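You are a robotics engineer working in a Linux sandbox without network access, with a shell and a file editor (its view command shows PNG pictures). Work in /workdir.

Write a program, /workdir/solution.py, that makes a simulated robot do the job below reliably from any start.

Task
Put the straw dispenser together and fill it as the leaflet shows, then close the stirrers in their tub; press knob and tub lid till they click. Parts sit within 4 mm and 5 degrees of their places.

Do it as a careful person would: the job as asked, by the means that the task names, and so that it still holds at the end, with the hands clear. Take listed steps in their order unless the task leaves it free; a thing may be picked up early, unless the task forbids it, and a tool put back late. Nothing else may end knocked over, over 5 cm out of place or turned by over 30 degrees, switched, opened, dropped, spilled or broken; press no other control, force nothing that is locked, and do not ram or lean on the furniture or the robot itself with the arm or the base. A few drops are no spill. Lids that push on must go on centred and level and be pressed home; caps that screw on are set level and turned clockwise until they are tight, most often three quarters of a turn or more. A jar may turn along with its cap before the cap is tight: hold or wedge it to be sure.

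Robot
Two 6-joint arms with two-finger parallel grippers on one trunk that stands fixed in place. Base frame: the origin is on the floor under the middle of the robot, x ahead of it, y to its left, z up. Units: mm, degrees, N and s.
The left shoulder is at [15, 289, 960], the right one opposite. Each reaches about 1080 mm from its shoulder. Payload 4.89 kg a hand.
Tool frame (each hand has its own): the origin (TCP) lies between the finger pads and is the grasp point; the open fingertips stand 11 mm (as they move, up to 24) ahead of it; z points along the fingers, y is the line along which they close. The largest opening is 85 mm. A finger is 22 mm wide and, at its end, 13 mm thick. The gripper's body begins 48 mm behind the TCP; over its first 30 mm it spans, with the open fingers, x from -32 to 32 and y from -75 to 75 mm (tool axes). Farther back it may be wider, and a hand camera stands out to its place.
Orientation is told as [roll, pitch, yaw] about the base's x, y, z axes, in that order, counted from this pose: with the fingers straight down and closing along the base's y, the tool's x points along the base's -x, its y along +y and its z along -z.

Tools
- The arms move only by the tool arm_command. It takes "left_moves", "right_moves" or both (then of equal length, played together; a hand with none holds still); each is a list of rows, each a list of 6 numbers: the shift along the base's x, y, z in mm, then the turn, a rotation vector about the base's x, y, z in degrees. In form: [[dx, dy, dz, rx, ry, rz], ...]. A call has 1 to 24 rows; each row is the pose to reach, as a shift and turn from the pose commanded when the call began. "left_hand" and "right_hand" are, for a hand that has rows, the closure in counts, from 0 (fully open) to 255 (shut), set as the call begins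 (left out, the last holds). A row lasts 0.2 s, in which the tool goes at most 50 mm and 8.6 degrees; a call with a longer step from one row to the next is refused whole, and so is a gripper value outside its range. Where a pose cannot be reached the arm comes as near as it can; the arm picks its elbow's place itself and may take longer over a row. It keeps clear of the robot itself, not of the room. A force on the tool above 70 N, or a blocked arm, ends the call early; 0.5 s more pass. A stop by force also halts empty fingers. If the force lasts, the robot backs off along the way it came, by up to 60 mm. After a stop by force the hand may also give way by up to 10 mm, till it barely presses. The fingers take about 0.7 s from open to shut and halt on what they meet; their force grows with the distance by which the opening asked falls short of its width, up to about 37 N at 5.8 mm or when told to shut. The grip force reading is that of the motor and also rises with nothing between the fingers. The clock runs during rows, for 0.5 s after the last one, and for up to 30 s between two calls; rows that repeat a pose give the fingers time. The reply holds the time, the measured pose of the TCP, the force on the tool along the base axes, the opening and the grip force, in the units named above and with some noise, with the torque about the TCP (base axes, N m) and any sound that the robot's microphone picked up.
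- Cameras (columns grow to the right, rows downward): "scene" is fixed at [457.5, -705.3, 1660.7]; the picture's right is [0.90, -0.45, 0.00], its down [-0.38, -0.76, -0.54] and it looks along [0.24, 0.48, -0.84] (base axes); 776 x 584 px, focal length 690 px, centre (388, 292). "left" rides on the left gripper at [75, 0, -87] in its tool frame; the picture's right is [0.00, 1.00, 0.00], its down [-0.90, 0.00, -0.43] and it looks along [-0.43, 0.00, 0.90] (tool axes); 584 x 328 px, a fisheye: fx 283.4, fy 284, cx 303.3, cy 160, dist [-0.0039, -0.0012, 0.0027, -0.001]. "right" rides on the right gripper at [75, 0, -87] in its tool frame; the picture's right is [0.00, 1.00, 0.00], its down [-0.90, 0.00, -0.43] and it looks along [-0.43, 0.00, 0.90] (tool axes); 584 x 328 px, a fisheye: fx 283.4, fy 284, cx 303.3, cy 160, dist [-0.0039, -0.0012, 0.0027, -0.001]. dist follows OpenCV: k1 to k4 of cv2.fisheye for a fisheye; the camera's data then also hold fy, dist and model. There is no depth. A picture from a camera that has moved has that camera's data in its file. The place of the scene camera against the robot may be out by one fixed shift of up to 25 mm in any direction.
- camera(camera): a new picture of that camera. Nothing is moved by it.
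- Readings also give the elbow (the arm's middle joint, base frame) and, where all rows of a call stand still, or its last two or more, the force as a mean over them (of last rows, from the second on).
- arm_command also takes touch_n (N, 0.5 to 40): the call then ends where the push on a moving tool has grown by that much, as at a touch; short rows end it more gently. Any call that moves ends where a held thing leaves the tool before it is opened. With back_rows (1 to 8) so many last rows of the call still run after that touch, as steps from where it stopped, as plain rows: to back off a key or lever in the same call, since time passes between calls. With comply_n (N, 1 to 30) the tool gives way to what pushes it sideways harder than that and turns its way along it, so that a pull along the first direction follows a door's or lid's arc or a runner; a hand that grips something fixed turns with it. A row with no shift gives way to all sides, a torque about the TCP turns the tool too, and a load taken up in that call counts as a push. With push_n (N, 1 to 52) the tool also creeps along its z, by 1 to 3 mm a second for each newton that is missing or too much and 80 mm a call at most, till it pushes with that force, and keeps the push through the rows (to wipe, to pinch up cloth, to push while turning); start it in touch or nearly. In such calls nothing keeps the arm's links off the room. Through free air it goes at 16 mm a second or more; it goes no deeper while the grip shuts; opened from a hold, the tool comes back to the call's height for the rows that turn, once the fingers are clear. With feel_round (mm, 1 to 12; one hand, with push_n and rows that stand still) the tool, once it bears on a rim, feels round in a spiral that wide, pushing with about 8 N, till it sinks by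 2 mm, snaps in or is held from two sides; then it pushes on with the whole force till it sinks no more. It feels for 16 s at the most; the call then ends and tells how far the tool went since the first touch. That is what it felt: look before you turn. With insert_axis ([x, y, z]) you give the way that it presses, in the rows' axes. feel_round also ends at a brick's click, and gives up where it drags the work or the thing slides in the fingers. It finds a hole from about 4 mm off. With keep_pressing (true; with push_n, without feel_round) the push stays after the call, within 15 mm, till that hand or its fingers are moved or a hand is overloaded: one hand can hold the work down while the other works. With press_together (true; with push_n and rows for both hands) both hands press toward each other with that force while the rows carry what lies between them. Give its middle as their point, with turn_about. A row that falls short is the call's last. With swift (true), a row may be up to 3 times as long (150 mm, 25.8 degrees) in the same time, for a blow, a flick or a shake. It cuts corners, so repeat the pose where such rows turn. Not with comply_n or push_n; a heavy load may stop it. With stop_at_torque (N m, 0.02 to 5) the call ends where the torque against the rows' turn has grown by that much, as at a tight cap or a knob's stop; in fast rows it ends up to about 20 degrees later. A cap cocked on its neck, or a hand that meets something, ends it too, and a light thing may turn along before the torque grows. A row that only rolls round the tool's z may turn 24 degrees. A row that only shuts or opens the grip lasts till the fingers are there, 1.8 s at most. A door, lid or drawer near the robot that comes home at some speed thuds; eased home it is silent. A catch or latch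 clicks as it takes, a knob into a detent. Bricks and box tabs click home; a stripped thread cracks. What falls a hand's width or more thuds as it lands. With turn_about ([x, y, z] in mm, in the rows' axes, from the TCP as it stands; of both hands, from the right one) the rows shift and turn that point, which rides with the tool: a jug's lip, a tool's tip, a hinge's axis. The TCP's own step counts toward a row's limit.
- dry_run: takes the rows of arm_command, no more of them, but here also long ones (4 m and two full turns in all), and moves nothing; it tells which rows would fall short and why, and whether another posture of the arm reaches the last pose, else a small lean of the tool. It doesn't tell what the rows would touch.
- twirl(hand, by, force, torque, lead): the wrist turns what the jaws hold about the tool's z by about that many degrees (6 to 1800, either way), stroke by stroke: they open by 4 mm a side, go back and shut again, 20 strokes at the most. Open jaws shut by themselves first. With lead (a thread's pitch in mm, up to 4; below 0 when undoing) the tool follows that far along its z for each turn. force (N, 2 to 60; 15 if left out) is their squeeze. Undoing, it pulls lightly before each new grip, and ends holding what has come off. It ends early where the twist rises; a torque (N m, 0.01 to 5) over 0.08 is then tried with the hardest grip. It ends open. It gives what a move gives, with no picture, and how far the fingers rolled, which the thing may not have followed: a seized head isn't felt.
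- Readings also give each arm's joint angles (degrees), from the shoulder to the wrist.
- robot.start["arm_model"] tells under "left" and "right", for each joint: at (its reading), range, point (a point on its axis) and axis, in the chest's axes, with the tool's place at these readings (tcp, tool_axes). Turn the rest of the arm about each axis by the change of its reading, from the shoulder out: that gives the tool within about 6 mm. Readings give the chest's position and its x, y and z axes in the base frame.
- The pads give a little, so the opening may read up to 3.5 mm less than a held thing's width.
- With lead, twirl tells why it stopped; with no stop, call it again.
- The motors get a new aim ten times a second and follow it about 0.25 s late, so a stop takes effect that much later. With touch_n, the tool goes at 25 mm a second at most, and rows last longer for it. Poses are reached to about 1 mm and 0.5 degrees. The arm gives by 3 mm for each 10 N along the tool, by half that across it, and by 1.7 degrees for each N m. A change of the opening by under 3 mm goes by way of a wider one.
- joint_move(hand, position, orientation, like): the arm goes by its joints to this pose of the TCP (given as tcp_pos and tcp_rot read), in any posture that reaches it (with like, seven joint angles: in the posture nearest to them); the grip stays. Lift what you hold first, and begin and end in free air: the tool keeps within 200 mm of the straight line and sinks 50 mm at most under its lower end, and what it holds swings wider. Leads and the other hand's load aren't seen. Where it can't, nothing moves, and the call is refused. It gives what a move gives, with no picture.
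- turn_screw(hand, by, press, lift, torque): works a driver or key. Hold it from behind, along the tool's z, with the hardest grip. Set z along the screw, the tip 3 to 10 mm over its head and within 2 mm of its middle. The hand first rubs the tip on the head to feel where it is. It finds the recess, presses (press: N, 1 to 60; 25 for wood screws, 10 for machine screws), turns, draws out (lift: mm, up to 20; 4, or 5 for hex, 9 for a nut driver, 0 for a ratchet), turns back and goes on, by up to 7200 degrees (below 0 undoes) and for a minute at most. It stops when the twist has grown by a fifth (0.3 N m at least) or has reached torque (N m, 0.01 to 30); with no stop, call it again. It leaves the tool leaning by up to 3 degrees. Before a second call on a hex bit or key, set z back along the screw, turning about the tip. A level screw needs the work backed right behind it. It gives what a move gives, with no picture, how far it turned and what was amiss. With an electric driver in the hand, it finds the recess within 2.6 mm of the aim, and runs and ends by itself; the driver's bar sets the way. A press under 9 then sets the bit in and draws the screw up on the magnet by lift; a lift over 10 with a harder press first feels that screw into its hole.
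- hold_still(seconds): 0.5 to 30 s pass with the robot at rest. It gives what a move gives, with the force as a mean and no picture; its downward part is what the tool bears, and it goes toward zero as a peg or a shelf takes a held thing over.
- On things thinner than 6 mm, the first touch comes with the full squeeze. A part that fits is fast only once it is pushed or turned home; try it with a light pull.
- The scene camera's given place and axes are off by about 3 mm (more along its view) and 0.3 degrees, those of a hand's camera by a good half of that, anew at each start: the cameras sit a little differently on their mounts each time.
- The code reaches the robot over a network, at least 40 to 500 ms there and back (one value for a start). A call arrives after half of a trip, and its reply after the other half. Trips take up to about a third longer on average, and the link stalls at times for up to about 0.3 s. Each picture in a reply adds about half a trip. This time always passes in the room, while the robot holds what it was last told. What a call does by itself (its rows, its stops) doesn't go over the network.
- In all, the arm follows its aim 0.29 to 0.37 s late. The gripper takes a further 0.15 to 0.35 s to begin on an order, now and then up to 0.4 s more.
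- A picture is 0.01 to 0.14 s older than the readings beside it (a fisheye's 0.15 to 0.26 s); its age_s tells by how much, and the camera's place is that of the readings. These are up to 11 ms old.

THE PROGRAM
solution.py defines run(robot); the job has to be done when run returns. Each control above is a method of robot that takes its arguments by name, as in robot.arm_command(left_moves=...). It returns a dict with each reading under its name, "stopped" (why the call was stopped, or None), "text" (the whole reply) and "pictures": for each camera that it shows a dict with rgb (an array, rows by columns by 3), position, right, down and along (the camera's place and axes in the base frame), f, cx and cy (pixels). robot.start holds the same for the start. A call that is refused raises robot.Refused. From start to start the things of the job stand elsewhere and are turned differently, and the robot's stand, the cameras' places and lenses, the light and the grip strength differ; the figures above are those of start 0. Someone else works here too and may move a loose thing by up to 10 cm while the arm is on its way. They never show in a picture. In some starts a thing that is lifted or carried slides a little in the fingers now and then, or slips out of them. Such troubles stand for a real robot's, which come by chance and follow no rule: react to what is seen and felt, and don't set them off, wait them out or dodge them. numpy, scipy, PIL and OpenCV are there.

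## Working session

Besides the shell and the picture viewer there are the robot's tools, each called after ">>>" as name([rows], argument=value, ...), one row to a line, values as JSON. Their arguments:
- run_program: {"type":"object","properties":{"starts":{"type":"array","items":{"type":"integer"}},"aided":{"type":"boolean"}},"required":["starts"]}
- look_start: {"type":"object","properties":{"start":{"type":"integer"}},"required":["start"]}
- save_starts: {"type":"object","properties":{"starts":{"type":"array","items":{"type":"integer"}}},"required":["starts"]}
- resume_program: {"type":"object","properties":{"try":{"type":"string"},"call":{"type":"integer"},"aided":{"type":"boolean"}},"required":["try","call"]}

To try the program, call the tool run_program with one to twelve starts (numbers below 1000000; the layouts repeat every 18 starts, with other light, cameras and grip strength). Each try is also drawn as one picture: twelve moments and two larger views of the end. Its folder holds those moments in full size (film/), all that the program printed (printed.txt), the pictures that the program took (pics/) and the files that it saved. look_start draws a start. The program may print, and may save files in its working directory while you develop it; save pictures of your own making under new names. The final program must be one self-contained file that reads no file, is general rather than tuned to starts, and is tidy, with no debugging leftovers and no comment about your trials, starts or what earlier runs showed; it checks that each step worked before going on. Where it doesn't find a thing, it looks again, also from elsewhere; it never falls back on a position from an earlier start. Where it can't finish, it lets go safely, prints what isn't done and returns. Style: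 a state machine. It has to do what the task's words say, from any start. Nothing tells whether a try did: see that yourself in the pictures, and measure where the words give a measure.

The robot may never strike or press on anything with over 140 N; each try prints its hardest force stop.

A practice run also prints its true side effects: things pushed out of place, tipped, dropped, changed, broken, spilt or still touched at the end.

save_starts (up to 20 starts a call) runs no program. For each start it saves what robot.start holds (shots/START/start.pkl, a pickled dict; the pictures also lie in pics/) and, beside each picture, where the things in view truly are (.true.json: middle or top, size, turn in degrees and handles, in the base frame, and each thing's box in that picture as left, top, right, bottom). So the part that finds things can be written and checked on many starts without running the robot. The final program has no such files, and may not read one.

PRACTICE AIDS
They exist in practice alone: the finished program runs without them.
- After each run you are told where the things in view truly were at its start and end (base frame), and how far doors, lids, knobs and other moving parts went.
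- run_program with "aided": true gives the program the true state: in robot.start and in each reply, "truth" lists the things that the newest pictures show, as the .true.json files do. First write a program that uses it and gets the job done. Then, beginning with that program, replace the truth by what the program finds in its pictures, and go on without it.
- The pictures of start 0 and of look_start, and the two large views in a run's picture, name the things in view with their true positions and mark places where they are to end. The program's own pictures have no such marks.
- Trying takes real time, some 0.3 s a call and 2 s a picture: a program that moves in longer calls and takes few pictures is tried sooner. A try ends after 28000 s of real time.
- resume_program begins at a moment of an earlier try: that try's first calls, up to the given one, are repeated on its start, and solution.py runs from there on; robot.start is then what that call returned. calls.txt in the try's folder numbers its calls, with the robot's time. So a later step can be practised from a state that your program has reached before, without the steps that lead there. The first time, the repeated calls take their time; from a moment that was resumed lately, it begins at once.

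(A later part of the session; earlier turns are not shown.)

```bash
cd /workdir; cat src/70_job.py
```

```text
# ---------------------------------------------------------------- the job, as a state machine

LOOKOUTS = {"right": [(520, -130, 0), (720, -130, 0), (800, -380, 20), (740, -380, 0), (520, -380, 0)],
            "left": [(520, 30, 0), (720, 30, 0), (800, 280, 20), (740, 280, 0), (520, 280, 0)]}
BENCH = (430, 1020, -680, 560)
BOARDS = ["board 1", "board 2"]
STRAWS = [name for name in ORDER if name.startswith("straw")]
KITS = [[STRAWS, ["roller"], ["knob"], ["trough"]], [["cover"], ["tub"], ["bundle"], ["lid"], ["window"]]]
CASE_PLAY = (1, 1, 0, 0, 0, 0.3)
CAMERA_PLAY = (1, 1, 1, 0.1, 0.1, 0.1)
CASE_WEIGHT = 13.0
NUDGES = [(0, 0), (1, 0), (0, 1), (0, -1), (-1, 0)]
PATIENCE = 16               # troubles with one part before giving up
SURVEYS = 6                 # and looks over the whole table for it


def around(T, reach, further=0):
    return T[0, 3] - reach, T[0, 3] + reach + further, T[1, 3] - reach, T[1, 3] + reach


class Astray(Trouble):
    """A thing is not where it was thought to be."""


class Caught(Trouble):
    """A part did not go home; the next attempt aims a little differently."""


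class Misheld(Trouble):
    """A part cannot be set in as it now sits in the fingers."""


class Job:
    """Each state does one step, checks it and returns the next state. Trouble leads to recover."""

    def __init__(self, robot):
        self.cell = Cell(robot)
        self.todo = list(ORDER)
        self.arm = self.cell.arms["right"]
        self.plan = None
        self.station = None         # where the case is being moved to
        self.views = []             # close pictures of the part in turn
        self.watched = False        # whether the other hand stands by with its camera
        self.way_out = []           # poses that lead the hand back into free air
        self.surveyed = False       # whether the table is believed to be as last seen
        self.retake = False         # whether the load is to be set down and taken anew
        self.calibrated = set()
        self.troubles = collections.Counter()
        self.catches = collections.Counter()
        self.surveys = collections.Counter()
        self.away = 1               # along the case, away from the end of a long part that caught last

    def run(self):
        state = self.survey
        while state:
            try:
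                state = state()
            except Trouble as trouble:
                print(f"{self.name}, {state.__name__}: {trouble}")
                self.surveyed &= not isinstance(trouble, Astray)
                self.troubles[self.name] += 1
                self.catches[self.name] += isinstance(trouble, Caught)
                self.retake = isinstance(trouble, Misheld) or self.troubles[self.name] % 5 == 0
                state = self.recover if self.troubles[self.name] < PATIENCE else self.give_up

    @property
    def name(self):
        return self.todo[0] if self.todo else "end"

    @property
    def part(self):
        return part_of(self.name)

    @property
    def shape(self):
        return self.cell.shape(self.name)

    @property
    def base(self):
        """The frame in which the seat of the part in turn is given."""
        return self.station if self.name == "case" else self.cell.poses["case"]

    def aim(self, back=0.0, offset=np.eye(4)):
        """The tool pose that has the held part at its seat (back=0) or at its entry (back=1), or offset from there."""
        a, b = self.part.nudge * np.array(NUDGES[self.catches[self.name] % len(NUDGES)])
        nudge = shift(0, b, a) if self.part.entry[0] else shift(self.away * a, min(b, 1), 0)
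        return self.base @ shift(*back * self.part.entry) @ nudge @ self.part.seat @ offset @ self.arm.grasp

    def holding(self):
        part = self.part
        return max(part.width - 4.5, part.width - part.squeeze + 1, 1) < self.arm.opening < part.width + 2.5

    # ------------------------------------------------------------ finding

    def note(self, names, views, region, before, yaws=None):
        """Find things that look alike: in their region, or else anywhere on the bench and perhaps toppled."""
        cell, names, best = self.cell, [name for name in names if name not in self.cell.fitted], []
        hints = [before[name] for name in names if name in before]
        for where in (region, BENCH) if names else ():
            shape = cell.shape(names[0])
            fits = find(shape, views, where, cell.blockers(*names), len(names) + 3, yaws, hints, where is BENCH)[:len(names)]
            if len(fits) == len(names) and (not best or fits[-1].share > best[-1].share + 0.05):
                best = fits
            if best and best[-1].share > (0.7 if shape.radius < 150 else 0.45):
                break
        if names and not (best and best[-1].share > 0.4):
            raise Astray(f"the {names[0].split()[0]} is not to be seen")
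        cell.poses.update(zip(names, sorted((fit.pose for fit in best), key=lambda T: T[0, 3])))

    def survey(self):
        """Look over the whole table, from other places each time, and closer where a part was last seen."""
        cell, views, aside = self.cell, [], 35 * self.surveys[self.name] % 90
        self.surveys[self.name] += 1
        if self.surveys[self.name] > SURVEYS:
            return self.give_up
        for side, lookouts in LOOKOUTS.items():
            arm = cell.arms[side]
            cell.park(cell.other(arm))
            for x, y, tilt in lookouts:
                cell.travel(arm, shift(x - aside, y + aside, 1080) @ turn(y=-tilt) @ DOWN, 85)
                views.append(arm.look())
        if self.name in cell.poses:
            spot = np.r_[cell.poses[self.name][:2, 3], TABLE]
            views += [cell.view(self.arm, spot + offset, 0, 240) for offset in ((-50, -40, 0), (50, 0, 0), (-30, 60, 0))]
        before, cell.poses = cell.poses, {}
        try:
            self.note(BOARDS, views, BENCH, before)
            cell.poses.update(zip(BOARDS, sorted((cell.poses[name] for name in BOARDS), key=lambda T: T[1, 3])))
            middle = (cell.poses[BOARDS[0]] + cell.poses[BOARDS[1]]) / 2
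            self.note(["case"], views, around(middle, 230), before)
            self.note(["leaflet"], views, around(shift(x=290) @ middle, 170), before, range(-10, 11))
            for board, kit in zip(BOARDS, KITS):
                for names in kit:
                    self.note(names, views, around(cell.poses[board], 230, 60), before)
        finally:
            cell.poses = before | cell.poses
        self.surveyed = True
        return self.arrange

    def confirm(self, name, views, fit, hiders=()):
        """Take over a fit at a thing's known place, unless it is poor or a place near by agrees better with the views."""
        cell, shape = self.cell, self.cell.shape(name)
        for other in find(shape, views, around(fit.pose, 125), cell.blockers(name) + list(hiders), 2)[:1]:
            if other.share > max(fit.share + 0.1, 0.5) and gap_between(other.pose, fit.pose, shape) > 6:
                cell.poses[name] = other.pose
                raise Astray(f"the {name} has moved")
        if fit.share < 0.4:
            raise Astray(f"the {name} is not where it was")
        cell.poses[name] = fit.pose

    def gauge(self, arm):
        """Measure the case from close by, and with it how this hand's camera sits on its mount."""
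        cell, shape, case = self.cell, self.cell.shape("case"), self.cell.poses["case"]
        views = [cell.view(arm, place(case, np.array([x, 0, 70.0])), heading(case) + yaw, 130)
                 for x, yaw in ((-90, 90), (40, 90), (-30, 0))]
        self.confirm("case", views, refine(shape, case, views, shape.play, cell.blockers("case"), ROUGH))
        cell.poses["case"] = refine(shape, cell.poses["case"], views, shape.play, cell.blockers("case"),
                                    calibrate=arm.side not in self.calibrated).pose
        self.calibrated.add(arm.side)

    def case_views(self, view, hiders=()):
        """Measure the case in the hand's own view and in the other hand's, and make both agree about it."""
        cell, shape = self.cell, self.cell.shape("case")
        views = [view] + ([cell.other(self.arm).look()] if self.watched else [])
        blockers = cell.blockers("case") + list(hiders)
        self.confirm("case", views, refine(shape, cell.poses["case"], views, CASE_PLAY, blockers, ROUGH), hiders)
        case = cell.poses["case"]
        fits = [refine(shape, case, [view], CAMERA_PLAY, blockers, pivot=inv(case) @ view.frame) for view in views]
        return [view.displaced(case @ inv(fit.pose)) for view, fit in zip(views, fits)]

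    # ------------------------------------------------------------ one part after the other

    def arrange(self):
        """Move the case first if a hand could not get at every seat."""
        self.todo = [name for name in self.todo if name != "case"]
        self.station = best_station(self.cell, self.todo) if "cover" in self.todo else None
        if self.station is not None:
            self.todo.insert(0, "case")
        return self.choose

    def choose(self):
        if not self.todo:
            return self.finish
        self.plan = plan(self.cell, self.name, self.base, self.cell.fitted if self.name == "case" else ())
        if self.plan.side is None:
            raise Astray("no hand can take it to its seat")
        self.arm = self.cell.arms[self.plan.side]
        for arm in (self.cell.other(self.arm), self.arm):
            if arm.side not in self.calibrated:
                self.gauge(arm)
                return self.choose
        return self.locate

    def locate(self):
        cell, T = self.cell, self.cell.poses[self.name]
        top = place(T, self.shape.middle * (1 if self.shape.toppled(T) else np.array([1, 1, 1.7])))
        self.views = [cell.view(self.arm, top, heading(T) + 90, 110, aside) for aside in (-30, 30)]
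        self.confirm(self.name, self.views, refine_either_way(self.shape, T, self.views, cell.blockers(self.name), ROUGH))
        side = self.arm.side
        self.choose()
        return self.pick if self.arm.side == side else self.locate

    def pick(self):
        cell, arm, part, T, hold = self.cell, self.arm, self.part, self.plan.pose, self.plan.hold
        cell.travel(arm, T @ hold @ APPROACH, self.plan.opening)
        view, blockers, play = arm.look(), cell.blockers(self.name), self.shape.play_at(T)
        if refine(self.shape, T, [view], play / 4, blockers).share < 0.35:
            raise Astray("it is not where it was")
        T = refine(self.shape, T, self.views + [view], play, blockers).pose
        arm.settle(T @ hold @ APPROACH)
        self.way_out = [arm.aim]
        if arm.feel(T @ hold, 6) > 2:
            raise Astray("the fingers met something on the way down")
        arm.grip(part.width - part.squeeze)
        if not self.holding():
            raise Astray(f"the fingers closed to {arm.opening:.1f} mm")
        off = (inv(T @ hold) @ arm.tool)[:3, 3]
        arm.load, arm.grasp = self.name, hold @ shift(off[0], 0, off[2])
        del cell.poses[self.name]
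        self.way_out = []
        arm.follow([raised(arm.aim, 18 if self.name == "case" else 35)], 8, rest=2)
        if self.name == "case" and arm.force[2] > -CASE_WEIGHT / 2:
            raise Misheld("it has not come off the table")
        return self.carry

    def carry(self):
        if apart(self.arm.aim, self.aim(back=1))[0] > 10:
            self.cell.park(self.cell.other(self.arm))
            self.watched = False
            self.cell.travel(self.arm, self.aim(back=1))
        if not self.holding():
            raise Astray("it has left the fingers")
        return self.insert if self.name == "case" else self.align

    def align(self):
        """Measure the case, and how the part sits in the fingers."""
        cell, arm = self.cell, self.arm
        view = arm.look()
        self.watched = self.watched or cell.stand_by(arm, view, [self.aim(back=0.5), self.aim()])
        views = self.case_views(view, moved(arm.held, self.shape.solids))
        fits = []
        for swing in (0, -14, 14, -27, 27, -40, 40):
            grasp = arm.grasp @ turn(y=swing)
            fits.append(track(self.shape, arm.tool @ inv(grasp), views, GRIP_PLAY, GRIP_LEEWAY, cell.blockers(), grasp))
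            if fits[0].share > 0.5:
                break
        fit = max(fits, key=lambda fit: fit.share + 0.1 * (fit is fits[0]))
        if fit.share < 0.3:
            raise Trouble("it is not to be seen in the fingers")
        pitch = step_between(arm.held, fit.pose)[3:] @ self.base[:3, 1]
        self.away = np.sign(pitch) if abs(pitch) > 1.5 else self.away
        arm.grasp = inv(fit.pose) @ arm.tool
        if max(apart(arm.grasp, self.plan.hold)) > 5:
            cost, drop = seating(self.part, arm.side, arm.grasp, self.base, cell.solids() + ROOM)
            if cost == np.inf:
                raise Misheld("it has slid too far in the fingers")
            self.plan = self.plan._replace(drop=drop)
        arm.settle(self.aim(back=1))
        return self.thread if self.part.dip else self.insert

    def thread(self):
        """Dip one end of a long part in and feel for the side there; only then bring the other end in."""
        arm, dip = self.arm, self.part.dip
        self.way_out = [self.aim(back=1)]
        start, end = (self.aim(offset=shift(x, 0, dip.height) @ turn(y=dip.pitch)) for x in (-dip.reach, dip.reach + 1))
        arm.follow([raised(start, 14), start], 4)
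        arm.feel(end, 2.5, 0.5)
        touched_at = np.clip((inv(self.base) @ arm.held)[0, 3], 0.5 - dip.reach, dip.reach)
        arm.grasp = shift(touched_at - dip.play) @ arm.grasp
        arm.follow([self.aim(offset=shift(z=dip.height) @ turn(y=dip.pitch))], 2)
        if arm.feel(self.aim(offset=shift(z=dip.height - 14)), dip.force, 1.5) > 1.5:
            raise Caught("it caught on the way in")
        return self.insert

    def insert(self):
        cell, arm, part = self.cell, self.arm, self.part
        self.way_out, clicks = [self.aim(back=1)], cell.clicks
        beyond = 0 if self.plan.drop or self.name in STRAWS else 2 + 0.35 * part.push
        goal = raised(self.aim(back=-beyond / norm(part.entry)), self.plan.drop)
        short = arm.feel(goal, part.push) - beyond
        if not self.holding():
            raise Astray("it has left the fingers")
        if short > 3 and self.name != "case":
            raise Caught(f"it caught {short:.1f} mm short of its seat")
        if part.clicks and cell.clicks == clicks:
            raise Caught("it did not click")
        return self.release

    def release(self):
        arm = self.arm
        self.let_go(self.part.width + self.part.loosen)
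        if self.name == "trough":
            front = -self.base[:3, 1]
            way = 11 + (self.base @ self.part.seat @ arm.grasp - arm.tool)[:3, 3] @ front
            arm.feel(shift(*way * front) @ arm.aim, 2.5, 1)
            arm.follow([shift(*-4 * front) @ arm.aim], 5)
        self.withdraw()
        return self.check

    def let_go(self, opening):
        arm = self.arm
        if arm.force[2] > 4:
            arm.follow([arm.tool @ shift(z=-0.5)], 5)
        arm.grip(opening)
        self.cell.poses[arm.load], arm.load, self.way_out = arm.held, None, [arm.aim @ APPROACH]

    def withdraw(self):
        self.arm.follow([self.arm.aim @ APPROACH], 10, rest=2)
        self.way_out = []

    def check(self):
        """See that the part lies at its place; if it is seen elsewhere, it is taken up again."""
        cell, arm, name, part = self.cell, self.arm, self.name, self.part
        if name == "case":
            cell.poses[name] = shift(*cell.poses[name][:2, 3], TABLE) @ turn(z=heading(cell.poses[name]))
            self.todo.pop(0)
            self.gauge(arm)
            return self.choose
        views = self.case_views(arm.look())
        rest, freedom = cell.poses["case"] @ part.rest, self.shape.play > 0
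        for yaw in (None, 90, 0):
            if yaw is not None:
                views.append(cell.view(arm, place(rest, self.shape.middle * [1, 1, 2]), heading(rest) + yaw, 150))
            fit = track(self.shape, rest, views, 0.3 * part.slack * freedom, part.slack * freedom, cell.blockers(name))
            seated = np.all(np.abs(step_between(np.eye(4), inv(rest) @ fit.pose)) < part.slack)
            log("check", name, fmt(inv(rest) @ fit.pose), round(fit.share, 2))
            if seated and fit.share > 0.3:
                break
        if not part.clicks and not (seated and fit.share > 0.3):
            cell.poses[name] = fit.pose
            raise Trouble("it does not lie at its place") if fit.share > 0.45 else Astray("it is not to be seen at its place")
        del cell.poses[name]
        cell.fitted[self.todo.pop(0)] = part.rest
        return self.choose

    # ------------------------------------------------------------ trouble and the end

    def back_out(self):
        """Bring the hand back into free air, open unless it holds the part."""
        arm = self.arm
        if arm.load and not self.holding():
            self.cell.poses[arm.load], arm.load, self.surveyed = self.plan.pose, None, False
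        if self.way_out:
            if not arm.load:
                arm.grip(max(self.plan.opening, arm.opening))
            way, self.way_out = self.way_out, []
            arm.follow(way, 8, rest=2)

    def recover(self):
        cell, arm = self.cell, self.arm
        self.back_out()
        if not arm.load:
            return self.choose if self.surveyed or not self.todo else self.survey
        if self.retake:
            return self.put_back
        if not self.surveyed and arm.load != "case":
            self.watched = False
            self.gauge(cell.other(arm))
            cell.park(cell.other(arm))
            self.surveyed = True
        return self.carry

    def put_back(self):
        """Set the load down where it was taken up, to take it anew."""
        cell, arm = self.cell, self.arm
        T = self.plan.pose @ arm.grasp
        cell.park(cell.other(arm))
        self.watched = False
        cell.travel(arm, raised(T, 18 if arm.load == "case" else 35))
        self.way_out = [arm.aim]
        arm.feel(raised(T, -4), 4)
        self.let_go(self.plan.opening)
        self.withdraw()
        cell.poses[self.name] = self.plan.pose
        return self.choose if self.surveyed else self.survey

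    def put_down(self):
        """Lower the load on to whatever is under it."""
        self.arm.feel(raised(self.arm.aim, TABLE - self.arm.aim[2, 3]), 4)
        self.let_go(self.part.opening)
        self.withdraw()

    def clear_table(self):
        for arm in (self.cell.other(self.arm), self.arm):
            self.cell.park(arm)

    def finish(self):
        self.clear_table()
        print("The dispenser is put together and filled, and the stirrer tub is closed.")

    def give_up(self):
        for step in (self.back_out, self.put_back, self.put_down, self.clear_table):
            try:
                if self.arm.load or step in (self.back_out, self.clear_table):
                    step()
            except Trouble as trouble:
                print(f"{step.__name__}: {trouble}")
        print("Not done:", ", ".join(self.todo) or "parking the arms")


def run(robot):
    Job(robot).run()
```

```bash
cd /workdir; cat dev/trace.py dev/mock.py dev/lib.py dev/build.sh dev/sum.sh dev/tr.sh dev/mockall.sh; ls runs | tail -8
```

```text
# ---- development tracing (not part of the final program)
import pickle, os, sys, time, traceback
np.set_printoptions(precision=1, suppress=True, linewidth=200)
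LOG=open('trace.txt','w',buffering=1)
def log(*a): print(*a,file=LOG)
def fmt(T):
    e=Rotation.from_matrix(T[:3,:3]).as_euler('xyz',degrees=True); return '[%.1f %.1f %.1f|%.1f %.1f %.1f]'%(*T[:3,3],*e)
KNOWN=('tcp_pos','tcp_rot','ft_force','wrist_torque','opening:','finger_force','joint angles','elbow','chest','joints allow','mean','truth')
TRUE={'case':'case','trough':'trough','roller':'grooved','knob':'knob','window':'window','straw':'jumbo','cover':'cover','tub':'stirrer tub','bundle':'bundle','lid':'tub lid'}
class Spy:
    def __init__(s,robot): s.robot=robot; s.start=robot.start; s.n=0; s.Refused=robot.Refused; s.job=None; s.shots={}; s.last={}
    def __getattr__(s,name):
        def f(**k):
            s.n+=1; r=getattr(s.robot,name)(**k); j=s.job; cell=j.cell
            if name=='camera':
                a=cell.arms[k['camera']]; p=dict(r['pictures'][k['camera']]); png=cv2.imencode('.png',p.pop('rgb'))[1]
                s.shots[s.n]=dict(pic=p,png=png,side=a.side,tool=a.tool,opening=a.opening,truth=r.get('truth'),mount=a.lens.mount.copy(),white=a.lens.white,poses=dict(cell.poses),fitted=dict(cell.fitted),grasp=a.grasp,load=a.load,name=j.name,state=s.state)
                o=''; a=j.arm
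                for t in r.get('truth') or []:
                    c=np.array(t['centre'])
                    if TRUE.get(j.name.split()[0],'#') in t['name'] and 'board' not in t['name']:
                        if a.load and norm(c-a.tool[:3,3])<120: o+=f" T-inhand {place(inv(a.held),c)} yaw {t['yaw']-heading(a.held):.0f} tilt {t['tilt']}"
                        elif s.state=='check' and 'case' in cell.poses and norm(c-cell.poses['case'][:3,3])<260: o+=f" T-case {place(inv(cell.poses['case']),c)} yaw {t['yaw']-heading(cell.poses['case']):.0f} tilt {t['tilt']}"
                        elif j.name in cell.poses and norm(c-cell.poses[j.name][:3,3])<150 and 'jumbo' not in t['name']: o+=f" T-lying {place(inv(cell.poses[j.name]),c)} yaw {t['yaw']-heading(cell.poses[j.name]):.0f} tilt {t['tilt']}"
                    if 'jumbo' not in t['name']:
                        if t['name'] in s.last and norm(c-s.last[t['name']])>6 and TRUE.get(j.name.split()[0],'#') not in t['name']: o+=f" MOVED {t['name']} {c-s.last[t['name']]}"
                        s.last[t['name']]=c
                log(f"  {s.n} pic {k['camera']}",o)
            else:
                h='left' if 'left_moves' in k else 'right' if 'right_moves' in k else k.get('hand',j.arm.side)
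                ex=[l[:90] for l in r['text'].split('\n') if l and not any(w in l for w in KNOWN) and not l.startswith('t:')]
                old=cell.readings; cell.readings=r; a=cell.arms[h]; C=cell.poses.get('case',np.eye(4))
                if ex or 'touch_n' in k or s.state not in('survey','locate','choose'):
                    log(f"  {s.n} t{r['t']:.0f} {h[0]}{len(k.get(h+'_moves',[]))}{'T' if 'touch_n' in k else ''}",fmt(inv(C)@a.held) if a.load else fmt(inv(C)@a.tool@DOWN),f"F{C[:3,:3].T@np.array(r[h+'_ft_force'])} M{(C[:3,:3].T@np.array(r[h+'_wrist_torque'])*100).round().astype(int)} o{r[h+'_opening']} g{r[h+'_finger_force']}",*ex)
                cell.readings=old
            return r
        return f
_SH={id(v.outline):k for k,v in SHAPES.items()}
def _traced(fn):
    def g(shape,guess,views,*a,**k):
        f=fn(shape,guess,views,*a,**k); who=sys._getframe(1).f_code.co_name
        if who not in('find','refine_either_way','g','<listcomp>') and not (who=='case_views' and len(views)==1 and 'pivot' in k and max(np.abs(step_between(guess,f.pose)[:3]))<1.5): log(f'    {fn.__name__}@{who} {_SH.get(id(shape.outline))} x{len(views)} d{fmt(inv(guess)@f.pose)} share {f.share:.2f} merit {f.merit:.0f}')
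        return f
    return g
refine=_traced(refine); refine_either_way=_traced(refine_either_way)
_find=find
def find(shape,views,*a,**k):
    F=_find(shape,views,*a,**k)
    if sys._getframe(1).f_code.co_name!='confirm' or shape.outline is not case_outline: log(f'    find {_SH.get(id(shape.outline))}',*[f'{fmt(f.pose)}{f.share:.2f}' for f in F[:4 if shape.outline is straw_outline else 2]])
    return F
def _state(name):
    fn=getattr(Job,name)
    def g(self):
        spy=self.cell.robot; outer=sys._getframe(1).f_code.co_name=='run'
        if outer:
            spy.state=name; log(f'== {name} {self.name} n{spy.n} t{self.cell.readings["t"]:.0f} cpu{time.process_time():.0f}')
            if name in('choose','recover','carry'):
                self.cell.robot=None; pickle.dump((spy.n,name,{k:v for k,v in vars(self).items() if k not in('cell','arm','views','plan')},self.plan and tuple(self.plan),self.arm.side,self.cell.poses,self.cell.fitted,{s:(a.aim,a.load,a.grasp,vars(a.lens),a.open_view and {k:v for k,v in vars(a.open_view).items() if k not in('image','lens','free')}|{'free':cv2.imencode('.png',a.open_view.free.astype(np.uint8))[1]}) for s,a in self.cell.arms.items()}),open(f'state_{spy.n}.pkl','wb')); self.cell.robot=spy
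        g0=self.arm.grasp
        try: r=fn(self)
        except Trouble as t: log('!! TROUBLE',t); raise
        if name=='align': log('    slid',fmt(inv(self.arm.grasp)@g0),'watched',self.watched,'obs',fmt(inv(self.cell.poses['case'])@self.cell.other(self.arm).tool@DOWN))
        if name=='choose' and self.plan: log('    plan',self.plan.side,round(self.plan.cost),fmt(self.plan.hold@DOWN),self.plan.drop)
        return r
    g.__name__=name; setattr(Job,name,g)
for _n in 'survey arrange choose locate pick carry align insert release check recover finish give_up'.split()+[n for n in('press','thread','put_back','seek','inspect') if hasattr(Job,n)]: _state(_n)
def run(robot):
    spy=Spy(robot); job=Job(spy); spy.job=job; spy.state=''
    try:
        if robot.start['t']>0:
            n,name,D,pl,side,job.cell.poses,job.cell.fitted,A=pickle.load(open(open('/workdir/dev/resume.txt').read().strip(),'rb'))
            spy.n=n; vars(job).update(D); job.plan=pl and Plan(*pl); job.arm=job.cell.arms[side]
            for s,a in job.cell.arms.items(): a.aim,a.load,a.grasp,L,W=A[s]; vars(a.lens).update(L); a.open_view=View.__new__(View); vars(a.open_view).update(W,lens=a.lens,free=cv2.imdecode(W['free'],0).astype(np.float32))
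            first=[getattr(job,name)]; survey=job.survey
            def start():
                job.survey=survey; return first[0]
            job.survey=start
        job.run()
    except Exception: log(traceback.format_exc()); raise
    finally: pickle.dump(spy.shots,open('shots.pkl','wb'))
# kinematic mock: python3 dev/mock.py START [fault ...]; vision answers come from the mock's world
import sys,os,glob,pickle,time
_start=int(sys.argv[1]); FAULTS=sys.argv[2:]
exec(open('/workdir/dev/sv.py').read())
os.makedirs(f'/tmp/mock{_start}',exist_ok=True); os.chdir(f'/tmp/mock{_start}')
_V,WORLD,_tr=survey(18+_start%18); WORLD={k:v for k,v in WORLD.items()}
WORLD.setdefault('leaflet',shift(1022,-1 if _start%18==1 else -69,740))
_D=pickle.load(open(glob.glob(f'/workdir/runs/01[45]_start{18+_start%18}/survey.pkl')[0],'rb')); _pic=_D[0]['pic']
_S0=pickle.load(open(f'/workdir/shots/{_start%18}/start.pkl','rb'))
_rng=np.random.default_rng(_start); FULL='full' in FAULTS
def _kind(shape): return next(k for k,v in SHAPES.items() if v.outline is shape.outline)
def _same(shape): return [T for n,T in WORLD.items() if n.split()[0]==_kind(shape)]
def _like(shape,T,guess):
    tw=[T@turn(z=a) for a in np.arange(0,360,shape.period or 2)]
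    if _kind(shape)=='bundle': tw+=[U@shift(z=114)@turn(y=180) for U in tw]
    if _kind(shape) in('straw','roller','knob'): tw=[U@turn(x=a) for U in tw for a in range(0,360,5)]
    return min(tw,key=lambda U:apart(U,guess)[1])
_refine,_scatter,_findr=refine,scatter,find; _seen=set()
def _once(key): r=key not in _seen; _seen.add(key); return r or FULL
def refine(shape,guess,views,play,*a,**k):
    if _once((sys._getframe(2).f_code.co_name,sys._getframe(1).f_code.co_name)): _refine(shape,guess,views,play,*a,**{**k,'calibrate':False})
    T=_like(shape,min(_same(shape),key=lambda U:apart(U,guess)[0]),guess); d=apart(T,guess)
    return Fit(T,90,100) if d[0]<(45 if _kind(shape)=='straw' else 12) and d[1]<15 else Fit(guess,10,100)
def scatter(shape,guess,*a,**k):
    if _once('scatter'): _scatter(shape,guess,*a,**k)
    return guess
def evidence(*a): return 0
def find(shape,views,region,blockers=(),keep=4,yaws=None,hints=(),fallen=False):
    if _once(("find",fallen,bool(hints))): _findr(shape,views[:1],region,blockers,1,yaws,hints,fallen)
    c=np.array([region[0]+region[1],region[2]+region[3]])/2
    return [Fit(T,90,100) for T in sorted(_same(shape),key=lambda T:norm(T[:2,3]-c)) if (fallen or not shape.toppled(T)) and region[0]<T[0,3]<region[1] and region[2]<T[1,3]<region[3] and (not blockers or gap(moved(T,shape.solids),blockers)>-6)]
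class Mock:
    class Refused(Exception): pass
    def __init__(s):
        s.T={}; s.o={'left':85,'right':85}; s.held={}; s.t=0; s.lift={}; s.least={}
        for h in MIRRORS: s.T[h]=shift(*_S0[h+'_tcp_pos'])@DOWN
        s.start=s.reply()
    def reply(s,stopped=None,text=''):
        r=dict(t=s.t,stopped=stopped,text=text,pictures={})
        for h,T in s.T.items():
            q=joints_for(h,T); assert q is not None,('unreachable',h,fmt(T))
            r.update({h+'_tcp_pos':T[:3,3].tolist(),h+'_tcp_rot':Rotation.from_matrix((T@inv(DOWN))[:3,:3]).as_euler('xyz',degrees=True).tolist(),h+'_opening':s.o[h],h+'_finger_force':0,h+'_ft_force':[0,0,-13.5*(s.held.get(h,[0])[0]=='case')],h+'_wrist_torque':[0,0,0],h+'_joint angles':np.insert(q,2,0).tolist()})
        return r
    def camera(s,camera):
        G=s.T[camera]@CAM; r=s.reply(); r['pictures'][camera]=dict(_pic,position=G[:3,3],right=G[:3,0],down=G[:3,1],along=G[:3,2]); return r
    def hold_still(s,seconds): s.t+=seconds; return s.reply()
    def arm_command(s,touch_n=None,**k):
        h='left' if 'left_moves' in k else 'right'; rows=np.array(k[h+'_moves']); assert 1<=len(rows)<=24
        T0=s.T[h]; prev=T0; s.t+=0.2*len(rows)+0.7; text=''
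        if h+'_hand' in k:
            w=(255-k[h+'_hand'])/3
            if h in s.held:
                n=s.held[h][0]
                if w>part_of(n).width:
                    del s.held[h]; C=WORLD['case']
                    if n!='case' and apart(WORLD[n],C@part_of(n).seat)[0]<35: WORLD[n]=C@part_of(n).rest
                    elif n!='case': print('   mock: let go of',n,'at',fmt(WORLD[n]))
            elif w<s.o[h]:
                near=[n for n in WORLD if n.split()[0] in PARTS and w<part_of(n).width and gap(moved(WORLD[n],shape_of(n).solids),[box((-3,-part_of(n).width/2,-5),(3,part_of(n).width/2,fingertip(part_of(n).width)),T0)])<0]
                if near: n=min(near,key=lambda n:n=='case'); s.held[h]=n,inv(T0)@WORLD[n]; s.lift[h]=WORLD[n].copy()
            s.o[h]=part_of(s.held[h][0]).width if h in s.held else w
        for i,row in enumerate(rows):
            T=stepped(T0,row); d=apart(prev,T); assert d[0]<=50.01 and d[1]<=8.61,d; prev=T
            if h in s.held:
                n,G=s.held[h]; U=T@G
                if touch_n and n!='case':
                    C=WORLD['case']; p=part_of(n); e=unit(p.entry); off=(inv(C)@U)[:3,3]-p.seat[:3,3]; depth=off@e
                    if 'catch:'+n in FAULTS and depth<15 and norm(off)<30: FAULTS.remove('catch:'+n); return s.reply('touch')
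                    if depth<0 and norm(off)<30:
                        s.T[h]=shift(*-depth*(C[:3,:3]@e))@T; WORLD[n]=s.T[h]@G
                        return s.reply('touch','heard: snap' if p.clicks and 'mute:'+n not in FAULTS else '')
                if touch_n and n=='case' and U[2,3]<TABLE: s.T[h]=raised(T,TABLE-U[2,3]); WORLD[n]=s.T[h]@G; return s.reply('touch')
                if n=='case':
                    for m in WORLD:
                        if m.split()[0] in PARTS and m!='case' and apart(WORLD[m],WORLD[n]@part_of(m).rest)[0]<1: WORLD[m]=U@part_of(m).rest
                WORLD[n]=U
                f=[f for f in FAULTS if f.startswith('slip:'+n)]
                if f and U[2,3]>s.lift[h][2,3]+50:
                    FAULTS.remove(f[0]); WORLD[n]=shift(8,5,0)@s.lift[h]; del s.held[h]; s.T[h]=T; s.o[h]=0
                    while f[0].endswith(':over') and (lean(WORLD[n])<45 or gap(moved(WORLD[n],shape_of(n).solids),[b for m in WORLD if m!=n and 'board' not in m for b in moved(WORLD[m],shape_of(m).solids)])<3): WORLD[n]=shift(*_rng.normal(size=2)*25)@shift(*s.lift[h][:2,3],0)@shift(-45,20,TABLE+{'tub':29,'bundle':20,'knob':20}[n])@turn(z=_rng.uniform(0,360))@turn(y=-90 if n=='knob' else 90)
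                    return s.reply('the held thing left the tool')
            s.T[h]=T
        for f in [f for f in FAULTS if f.startswith('move:')]:
            _,n,when=f.split(':')
            if s.t>float(when): FAULTS.remove(f); WORLD[n]=shift(-30,12)@WORLD[n]; print('   mock: moved',n)
        return s.reply()
exec(open('/workdir/dev/trace.py').read())
_t=time.time(); run(Mock()); print('start',_start,'cpu',round(time.time()-_t),[l for l in open('trace.txt') if l.startswith('==')][-1].strip(),'unwatched',sum('watched False' in l for l in open('trace.txt')))
import glob,pickle,json,sys,os
exec(''.join(open(f).read() for f in sorted(glob.glob('/workdir/src/*.py'))))
np.set_printoptions(precision=2,suppress=True,linewidth=170)
CAM=shift(75,0,-87); CAM[:3,:3]=np.array([[0,1,0],[-0.903,0,-0.4297],[-0.4297,0,0.903]]).T
def oldview(f,lens,opening=85):
    P=pickle.load(open(f+'.pkl','rb'))['pic']; G=shift(*P['position']); G[:3,:3]=np.c_[P['right'],P['down'],P['along']]
    return View(P,lens,G@inv(CAM),opening)
def draw(view,items,scale=1.5,blockers=()):
    im=np.clip(view.image[...,::-1]*0.8,0,1)**0.7*255; im=im*(0.75+0.25*view.free[...,None]); im[...,0]+=20*(1-view.free)
    im=cv2.resize(np.clip(im,0,255).astype(np.uint8),None,fx=scale,fy=scale,interpolation=cv2.INTER_CUBIC)
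    for sh,T in items:
        rows=view.edges(sh,T,blockers)
        if not len(rows): continue
        uv,n,d,s=match_edges(view,rows,1.5)
        for p,dd,ss in zip(uv,d,s): cv2.circle(im,(int(p[0]*scale*8-4),int(p[1]*scale*8-4)),7,(0,255,0) if ss>0 and abs(dd)<0.9 else (0,0,255),-1,cv2.LINE_AA,3)
    return np.ascontiguousarray(im[::-1,::-1])
def grid(ims,cols,out='/workdir/v/a.png'):
    H=max(i.shape[0] for i in ims); W=max(i.shape[1] for i in ims); M=np.zeros((H*(-(-len(ims)//cols)),W*cols,3),np.uint8)
    for k,i in enumerate(ims): M[k//cols*H:k//cols*H+i.shape[0],k%cols*W:k%cols*W+i.shape[1]]=i
    cv2.imwrite(out,M)
def fmt(T):
    e=Rotation.from_matrix(T[:3,:3]).as_euler('xyz',degrees=True); return '[%.1f %.1f %.1f|%.1f %.1f %.1f]'%(*T[:3,3],*e)
def snapview(f,lens=None):
    D=pickle.load(open(f+'.pkl','rb'))
    if lens is None: lens=Lens(); lens.mount=D['mount']; lens.white=D['white']
    return View(D['pic'],lens,D['tool'],round(D['opening'])),D
def ortho(v,C,o,u,w,ur,vr,s=9,gain=1.3,step=5):
    U,W=np.meshgrid(np.arange(ur[0],ur[1],1/s),np.arange(vr[1],vr[0],-1/s))
    P=place(C,np.array(o,float)+U[...,None]*u+W[...,None]*w)
    im=cv2.remap(v.image,(v.project(P)-.5).astype(np.float32),None,cv2.INTER_CUBIC)[...,::-1]
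    im=np.ascontiguousarray((np.clip(im*gain,0,1)**.6*255).astype(np.uint8))
    for b in range(vr[0],vr[1],step):
        y=int((vr[1]-b)*s); cv2.line(im,(0,y),(8,y),(0,0,255)); cv2.putText(im,str(b),(10,y+4),0,.4,(0,0,255))
        for a in range(ur[0],ur[1],step): cv2.circle(im,(int((a-ur[0])*s),y),1,(0,0,255),-1)
    for b in range(ur[0],ur[1],step):
        y=int((b-ur[0])*s); cv2.line(im,(y,0),(y,8),(0,0,255)); cv2.putText(im,str(b),(y-8,20),0,.4,(0,0,255))
    cv2.putText(im,str(place(inv(C),v.frame[:3,3]).round())+str(o),(60,50),0,.5,(255,0,0))
    return im
from PIL import Image
_S={}
def shots(run):
    if run not in _S: _S[run]=pickle.load(open(f'/workdir/runs/{run}/shots.pkl','rb'))
    return _S[run]
def shot(run,n,lens=None):
    S=shots(run); D=S[n]; pic=dict(D['pic'])
    if 'png' in D: pic['rgb']=cv2.imdecode(D['png'],1)
    else:
        F=[f for f in sorted(glob.glob(f'/workdir/runs/{run}/pics/*.png')) if '/000_' not in f]
        pic['rgb']=np.array(Image.open(F[sorted(S).index(n)]).convert('RGB'))
    if lens is None: lens=Lens(); lens.mount=D['mount']; lens.white=D['white']
    return View(pic,lens,D['tool'],round(D['opening'])),D
def load(f):
    n,name,D,pl,side,poses,fitted,A=pickle.load(open(f,'rb'))
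    cell=Cell.__new__(Cell); cell.readings={}; cell.poses=poses; cell.fitted=fitted
    for h in MIRRORS:
        T=A[h][0]; cell.readings.update({h+'_tcp_pos':T[:3,3].tolist(),h+'_tcp_rot':Rotation.from_matrix((T@inv(DOWN))[:3,:3]).as_euler('xyz',degrees=True).tolist(),h+'_opening':part_of(A[h][1]).width if A[h][1] else 85,h+'_joint angles':np.insert(joints_for(h,T),2,0).tolist()})
    cell.arms={h:Arm(cell,h) for h in MIRRORS}
    for h,a in cell.arms.items(): a.aim,a.load,a.grasp=A[h][:3]
    return cell,cell.arms[side]
def zoom(v,sh,T,s=4,pad=12,bl=(),dots=True):
    uv=v.project(place(T,sh.corners)); lo=np.clip(uv.min(0)-pad,0,None).astype(int); hi=np.minimum(uv.max(0)+pad,[584,328]).astype(int)
    im=draw(v,[(sh,T)] if dots else [],s,bl)[::-1,::-1]
    return im[lo[1]*s:hi[1]*s,lo[0]*s:hi[0]*s][::-1,::-1]
TRUE={'case':'case','trough':'trough','roller':'grooved','knob':'knob','window':'window','straw':'jumbo','cover':'cover','tub':'stirrer tub','bundle':'bundle','lid':'tub lid'}
CENTRE={'roller':(6,0,0),'trough':(0,0,8.5),'window':(0,0,41.5),'cover':(0,0,23),'tub':(0,0,59),'bundle':(0,0,57),'lid':(0,0,6),'knob':(0,0,0),'straw':(0,0,0)}
def truth_near(Ds,name,T):
    k=name.split()[0]; c=place(T,np.array(CENTRE[k],float)); L=[t for D in Ds for t in D['truth'] or [] if TRUE[k] in t['name'] and 'board' not in t['name']]
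    return (min((np.array(t['centre']) for t in L),key=lambda p:norm(p-c))-c) if L else np.full(3,np.nan)
def hand(D): return moved(D['tool'],hand_solids(round(D['opening'])))+arm_solids(D['side'],joints_for(D['side'],D['tool']) if joints_for(D['side'],D['tool']) is not None else np.zeros(6))
def fakecell(D):
    cell=Cell.__new__(Cell); cell.poses=dict(D['poses']); cell.fitted=dict(D['fitted']); return cell
def pairs(run,state):
    S=shots(run); ns=[n for n,d in S.items() if d['state']==state]; k=0
    while k<len(ns)-1:
        a,b=ns[k:k+2]
        if b-a<=4 and S[a]['side']!=S[b]['side']:
            (v,D),(w,E)=shot(run,a),shot(run,b); v.others=hand(E) if b-a==1 else []; w.others=hand(D); cell=fakecell(D); sh=cell.shape('case')
            bl=cell.blockers('case')+(moved(D['tool']@inv(D['grasp']),shape_of(D['name']).solids) if D['load'] else [])
            case=cell.poses['case']=refine(sh,cell.poses['case'],[v,w],CASE_PLAY,bl,ROUGH).pose
            yield a,cell,[u.displaced(case@inv(refine(sh,case,[u],CAMERA_PLAY,bl,pivot=inv(case)@u.frame).pose)) for u in (v,w)],D,E; k+=2
        else: k+=1
RUNS=lambda *p:[os.path.basename(d) for q in p for d in sorted(glob.glob(f'/workdir/runs/{q}*'))]
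#!/bin/bash
# build.sh [extra files]: src/* plus extras -> solution.py
cd /workdir; cat src/*.py "$@" > solution.py; python3 -m py_compile solution.py && wc -l solution.py
#!/bin/bash
# sum.sh runs/NNN_*: troubles and timing
for d in "$@"; do echo "--- $d $(grep '^==' $d/trace.txt | tail -1)"; grep -E "^==|TROUBLE|MOVED|Error" $d/trace.txt | awk '/^==/{s=$2" "$3" "$4" "$5;next}{print "   "s": "substr($0,1,150)}'; done
#!/bin/bash
# tr.sh run from-regex count [width]: trace lines, without plain pictures and case fits
awk -v a="$2" '$0~a{p=1} p{print}' /workdir/runs/$1/trace.txt | grep -vE "pic (left|right) *$|@case_views case x2|^    find" | sed -E 's/stopped in row [0-9]+ \((left|right) hand\): the force on the tool changed.*/TOUCH/; s/ cpu[0-9]+//; s/  +/ /g; s/refine(_either_way)?@//; s/ merit -?[0-9]+//; s/-0\.0/0/g; s/ watched True obs/ obs/' | uniq -f3 | head -$3 | cut -c1-${4:-130}
#!/bin/bash
cd /workdir; export OMP_NUM_THREADS=1 OPENBLAS_NUM_THREADS=1
seq 0 17 | xargs -P 2 -I{} sh -c "python3 dev/mock.py {} $* 2>&1 | uniq -c | tail -6 | cut -c1-150"
025_start38
025_start39
025_start45
025_start46
025_start47
025_start48
025_start49
025_start52
```

View /workdir/start0/pics/000_scene.png

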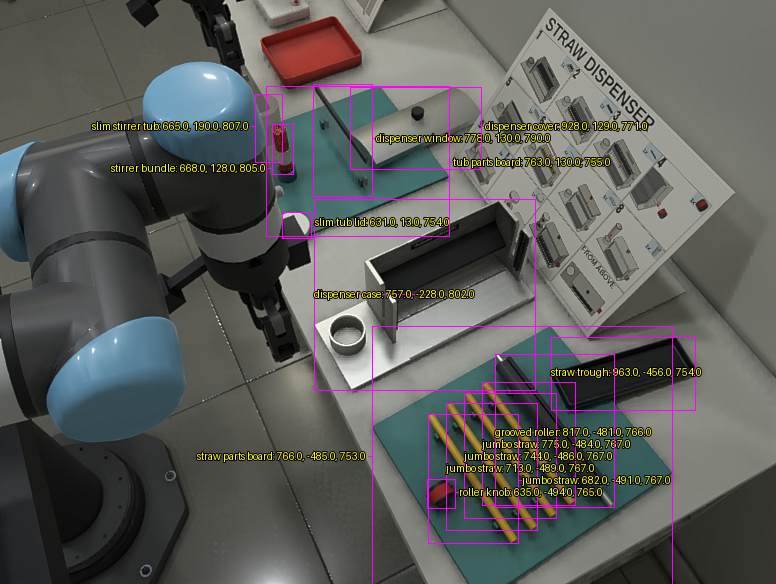

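```bash
cd /workdir; dev/sum.sh runs/025_start46 runs/025_start52 runs/025_start45 runs/025_start49 | cut -c1-150; cat dev/sv.py
```

```text
--- runs/025_start46 == give_up window n295 t760 cpu516
   carry window n121 t304: !! TROUBLE the left arm was stopped: stopped in row 9 (left hand): the held thing left the tool; the commanded pose is now 
   survey window n122 t307:   125 pic right  T-lying [ -5.8 -39.5  13.4] yaw 0 tilt 103 MOVED slim stirrer tub [-592.  131. -784.]
   locate window n150 t358: !! TROUBLE the window is not where it was
   survey window n155 t398: !! TROUBLE the window is not to be seen
   survey window n183 t448: !! TROUBLE the window is not to be seen
   survey window n211 t526: !! TROUBLE the window is not to be seen
   survey window n239 t604: !! TROUBLE the window is not to be seen
   survey window n267 t682: !! TROUBLE the window is not to be seen
--- runs/025_start52 == give_up cover n439 t1000 cpu266
   check case n50 t127:   52 pic right  MOVED dispenser case [-122.   17.    0.] T-lying [-0.9  2.3  8.1] yaw -180 tilt 3
   thread roller n99 t234: !! TROUBLE it caught on the way in
   carry cover n268 t587: !! TROUBLE the left arm was stopped: stopped in row 11 (left hand): the held thing left the tool; the commanded pose is now 
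   carry cover n307 t671: !! TROUBLE the left arm was stopped: stopped in row 19 (left hand): the held thing left the tool; the commanded pose is now 
   survey cover n308 t675: !! TROUBLE the bundle is not to be seen
   locate cover n364 t793: !! TROUBLE the cover is not where it was
   pick cover n403 t916:   405 pic left  MOVED slim stirrer tub [-13. -13.   0.] MOVED stirrer bundle [-13. -19.   1.] MOVED slim tub lid [ -6. -12.  
   pick cover n403 t916: !! TROUBLE it is not where it was
   survey cover n405 t920: !! TROUBLE the left arm was stopped: stopped in row 2 (left hand): the held thing left the tool; the commanded pose is now 
   survey cover n406 t921:   409 pic right  MOVED stirrer bundle [ 4.  5. -1.]
   locate cover n434 t965: !! TROUBLE the cover is not where it was
--- runs/025_start45 == give_up lid n568 t1209 cpu253
   pick window n113 t263: !! TROUBLE it is not where it was
   pick lid n337 t753: !! TROUBLE it is not where it was
   pick lid n372 t823: !! TROUBLE the fingers met something on the way down
   pick lid n410 t896: !! TROUBLE the fingers met something on the way down
   pick lid n449 t975: !! TROUBLE the fingers met something on the way down
   pick lid n488 t1049: !! TROUBLE the fingers met something on the way down
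   pick lid n527 t1129: !! TROUBLE the fingers met something on the way down
   pick lid n566 t1203: !! TROUBLE it is not where it was
--- runs/025_start49 == give_up straw 4 n459 t1052 cpu419
   thread window n129 t296: !! TROUBLE it caught on the way in
   check straw 3 n215: !! TROUBLE it is not to be seen at its place
   locate straw 4 n272: !! TROUBLE the straw 4 has moved
   locate straw 4 n305: !! TROUBLE the straw 4 has moved
   locate straw 4 n337: !! TROUBLE the straw 4 has moved
   choose straw 4 n369: !! TROUBLE no hand can take it to its seat
   choose straw 4 n397: !! TROUBLE no hand can take it to its seat
   locate straw 4 n426: !! TROUBLE the straw 4 has moved
   choose straw 4 n459: !! TROUBLE no hand can take it to its seat
exec(open('/workdir/dev/lib.py').read())
_x=open('/workdir/dev/x1.py').read(); exec(_x[_x.index('NAMES='):_x.index('KNOWN=')])
import time
def survey(s):
    D=pickle.load(open(glob.glob(f'/workdir/runs/01[45]_start{s}/survey.pkl')[0],'rb'))
    L={'left':Lens(),'right':Lens()}; V=[View(d['pic'],L[d['side']],d['tool'],85) for d in D]
    tr={}
    for d in D:
        for t in d['truth']: tr[(t['name'],round(t['centre'][0]/8) if 'jumbo' in t['name'] else 0)]=t
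    return V,from_truth(list(tr.values())),tr
def err(name,T,P):
    sh=shape_of(name); best=None
    for n,U in P.items():
        if n.split()[0]!=name.split()[0]: continue
        d=T[:3,3]-U[:3,3]; a=heading(T)-heading(U); p=sh.period or 1e-9; a=(a+p/2)%p-p/2
        if best is None or norm(d)<norm(best[:3]): best=np.r_[d,a]
    return best
```

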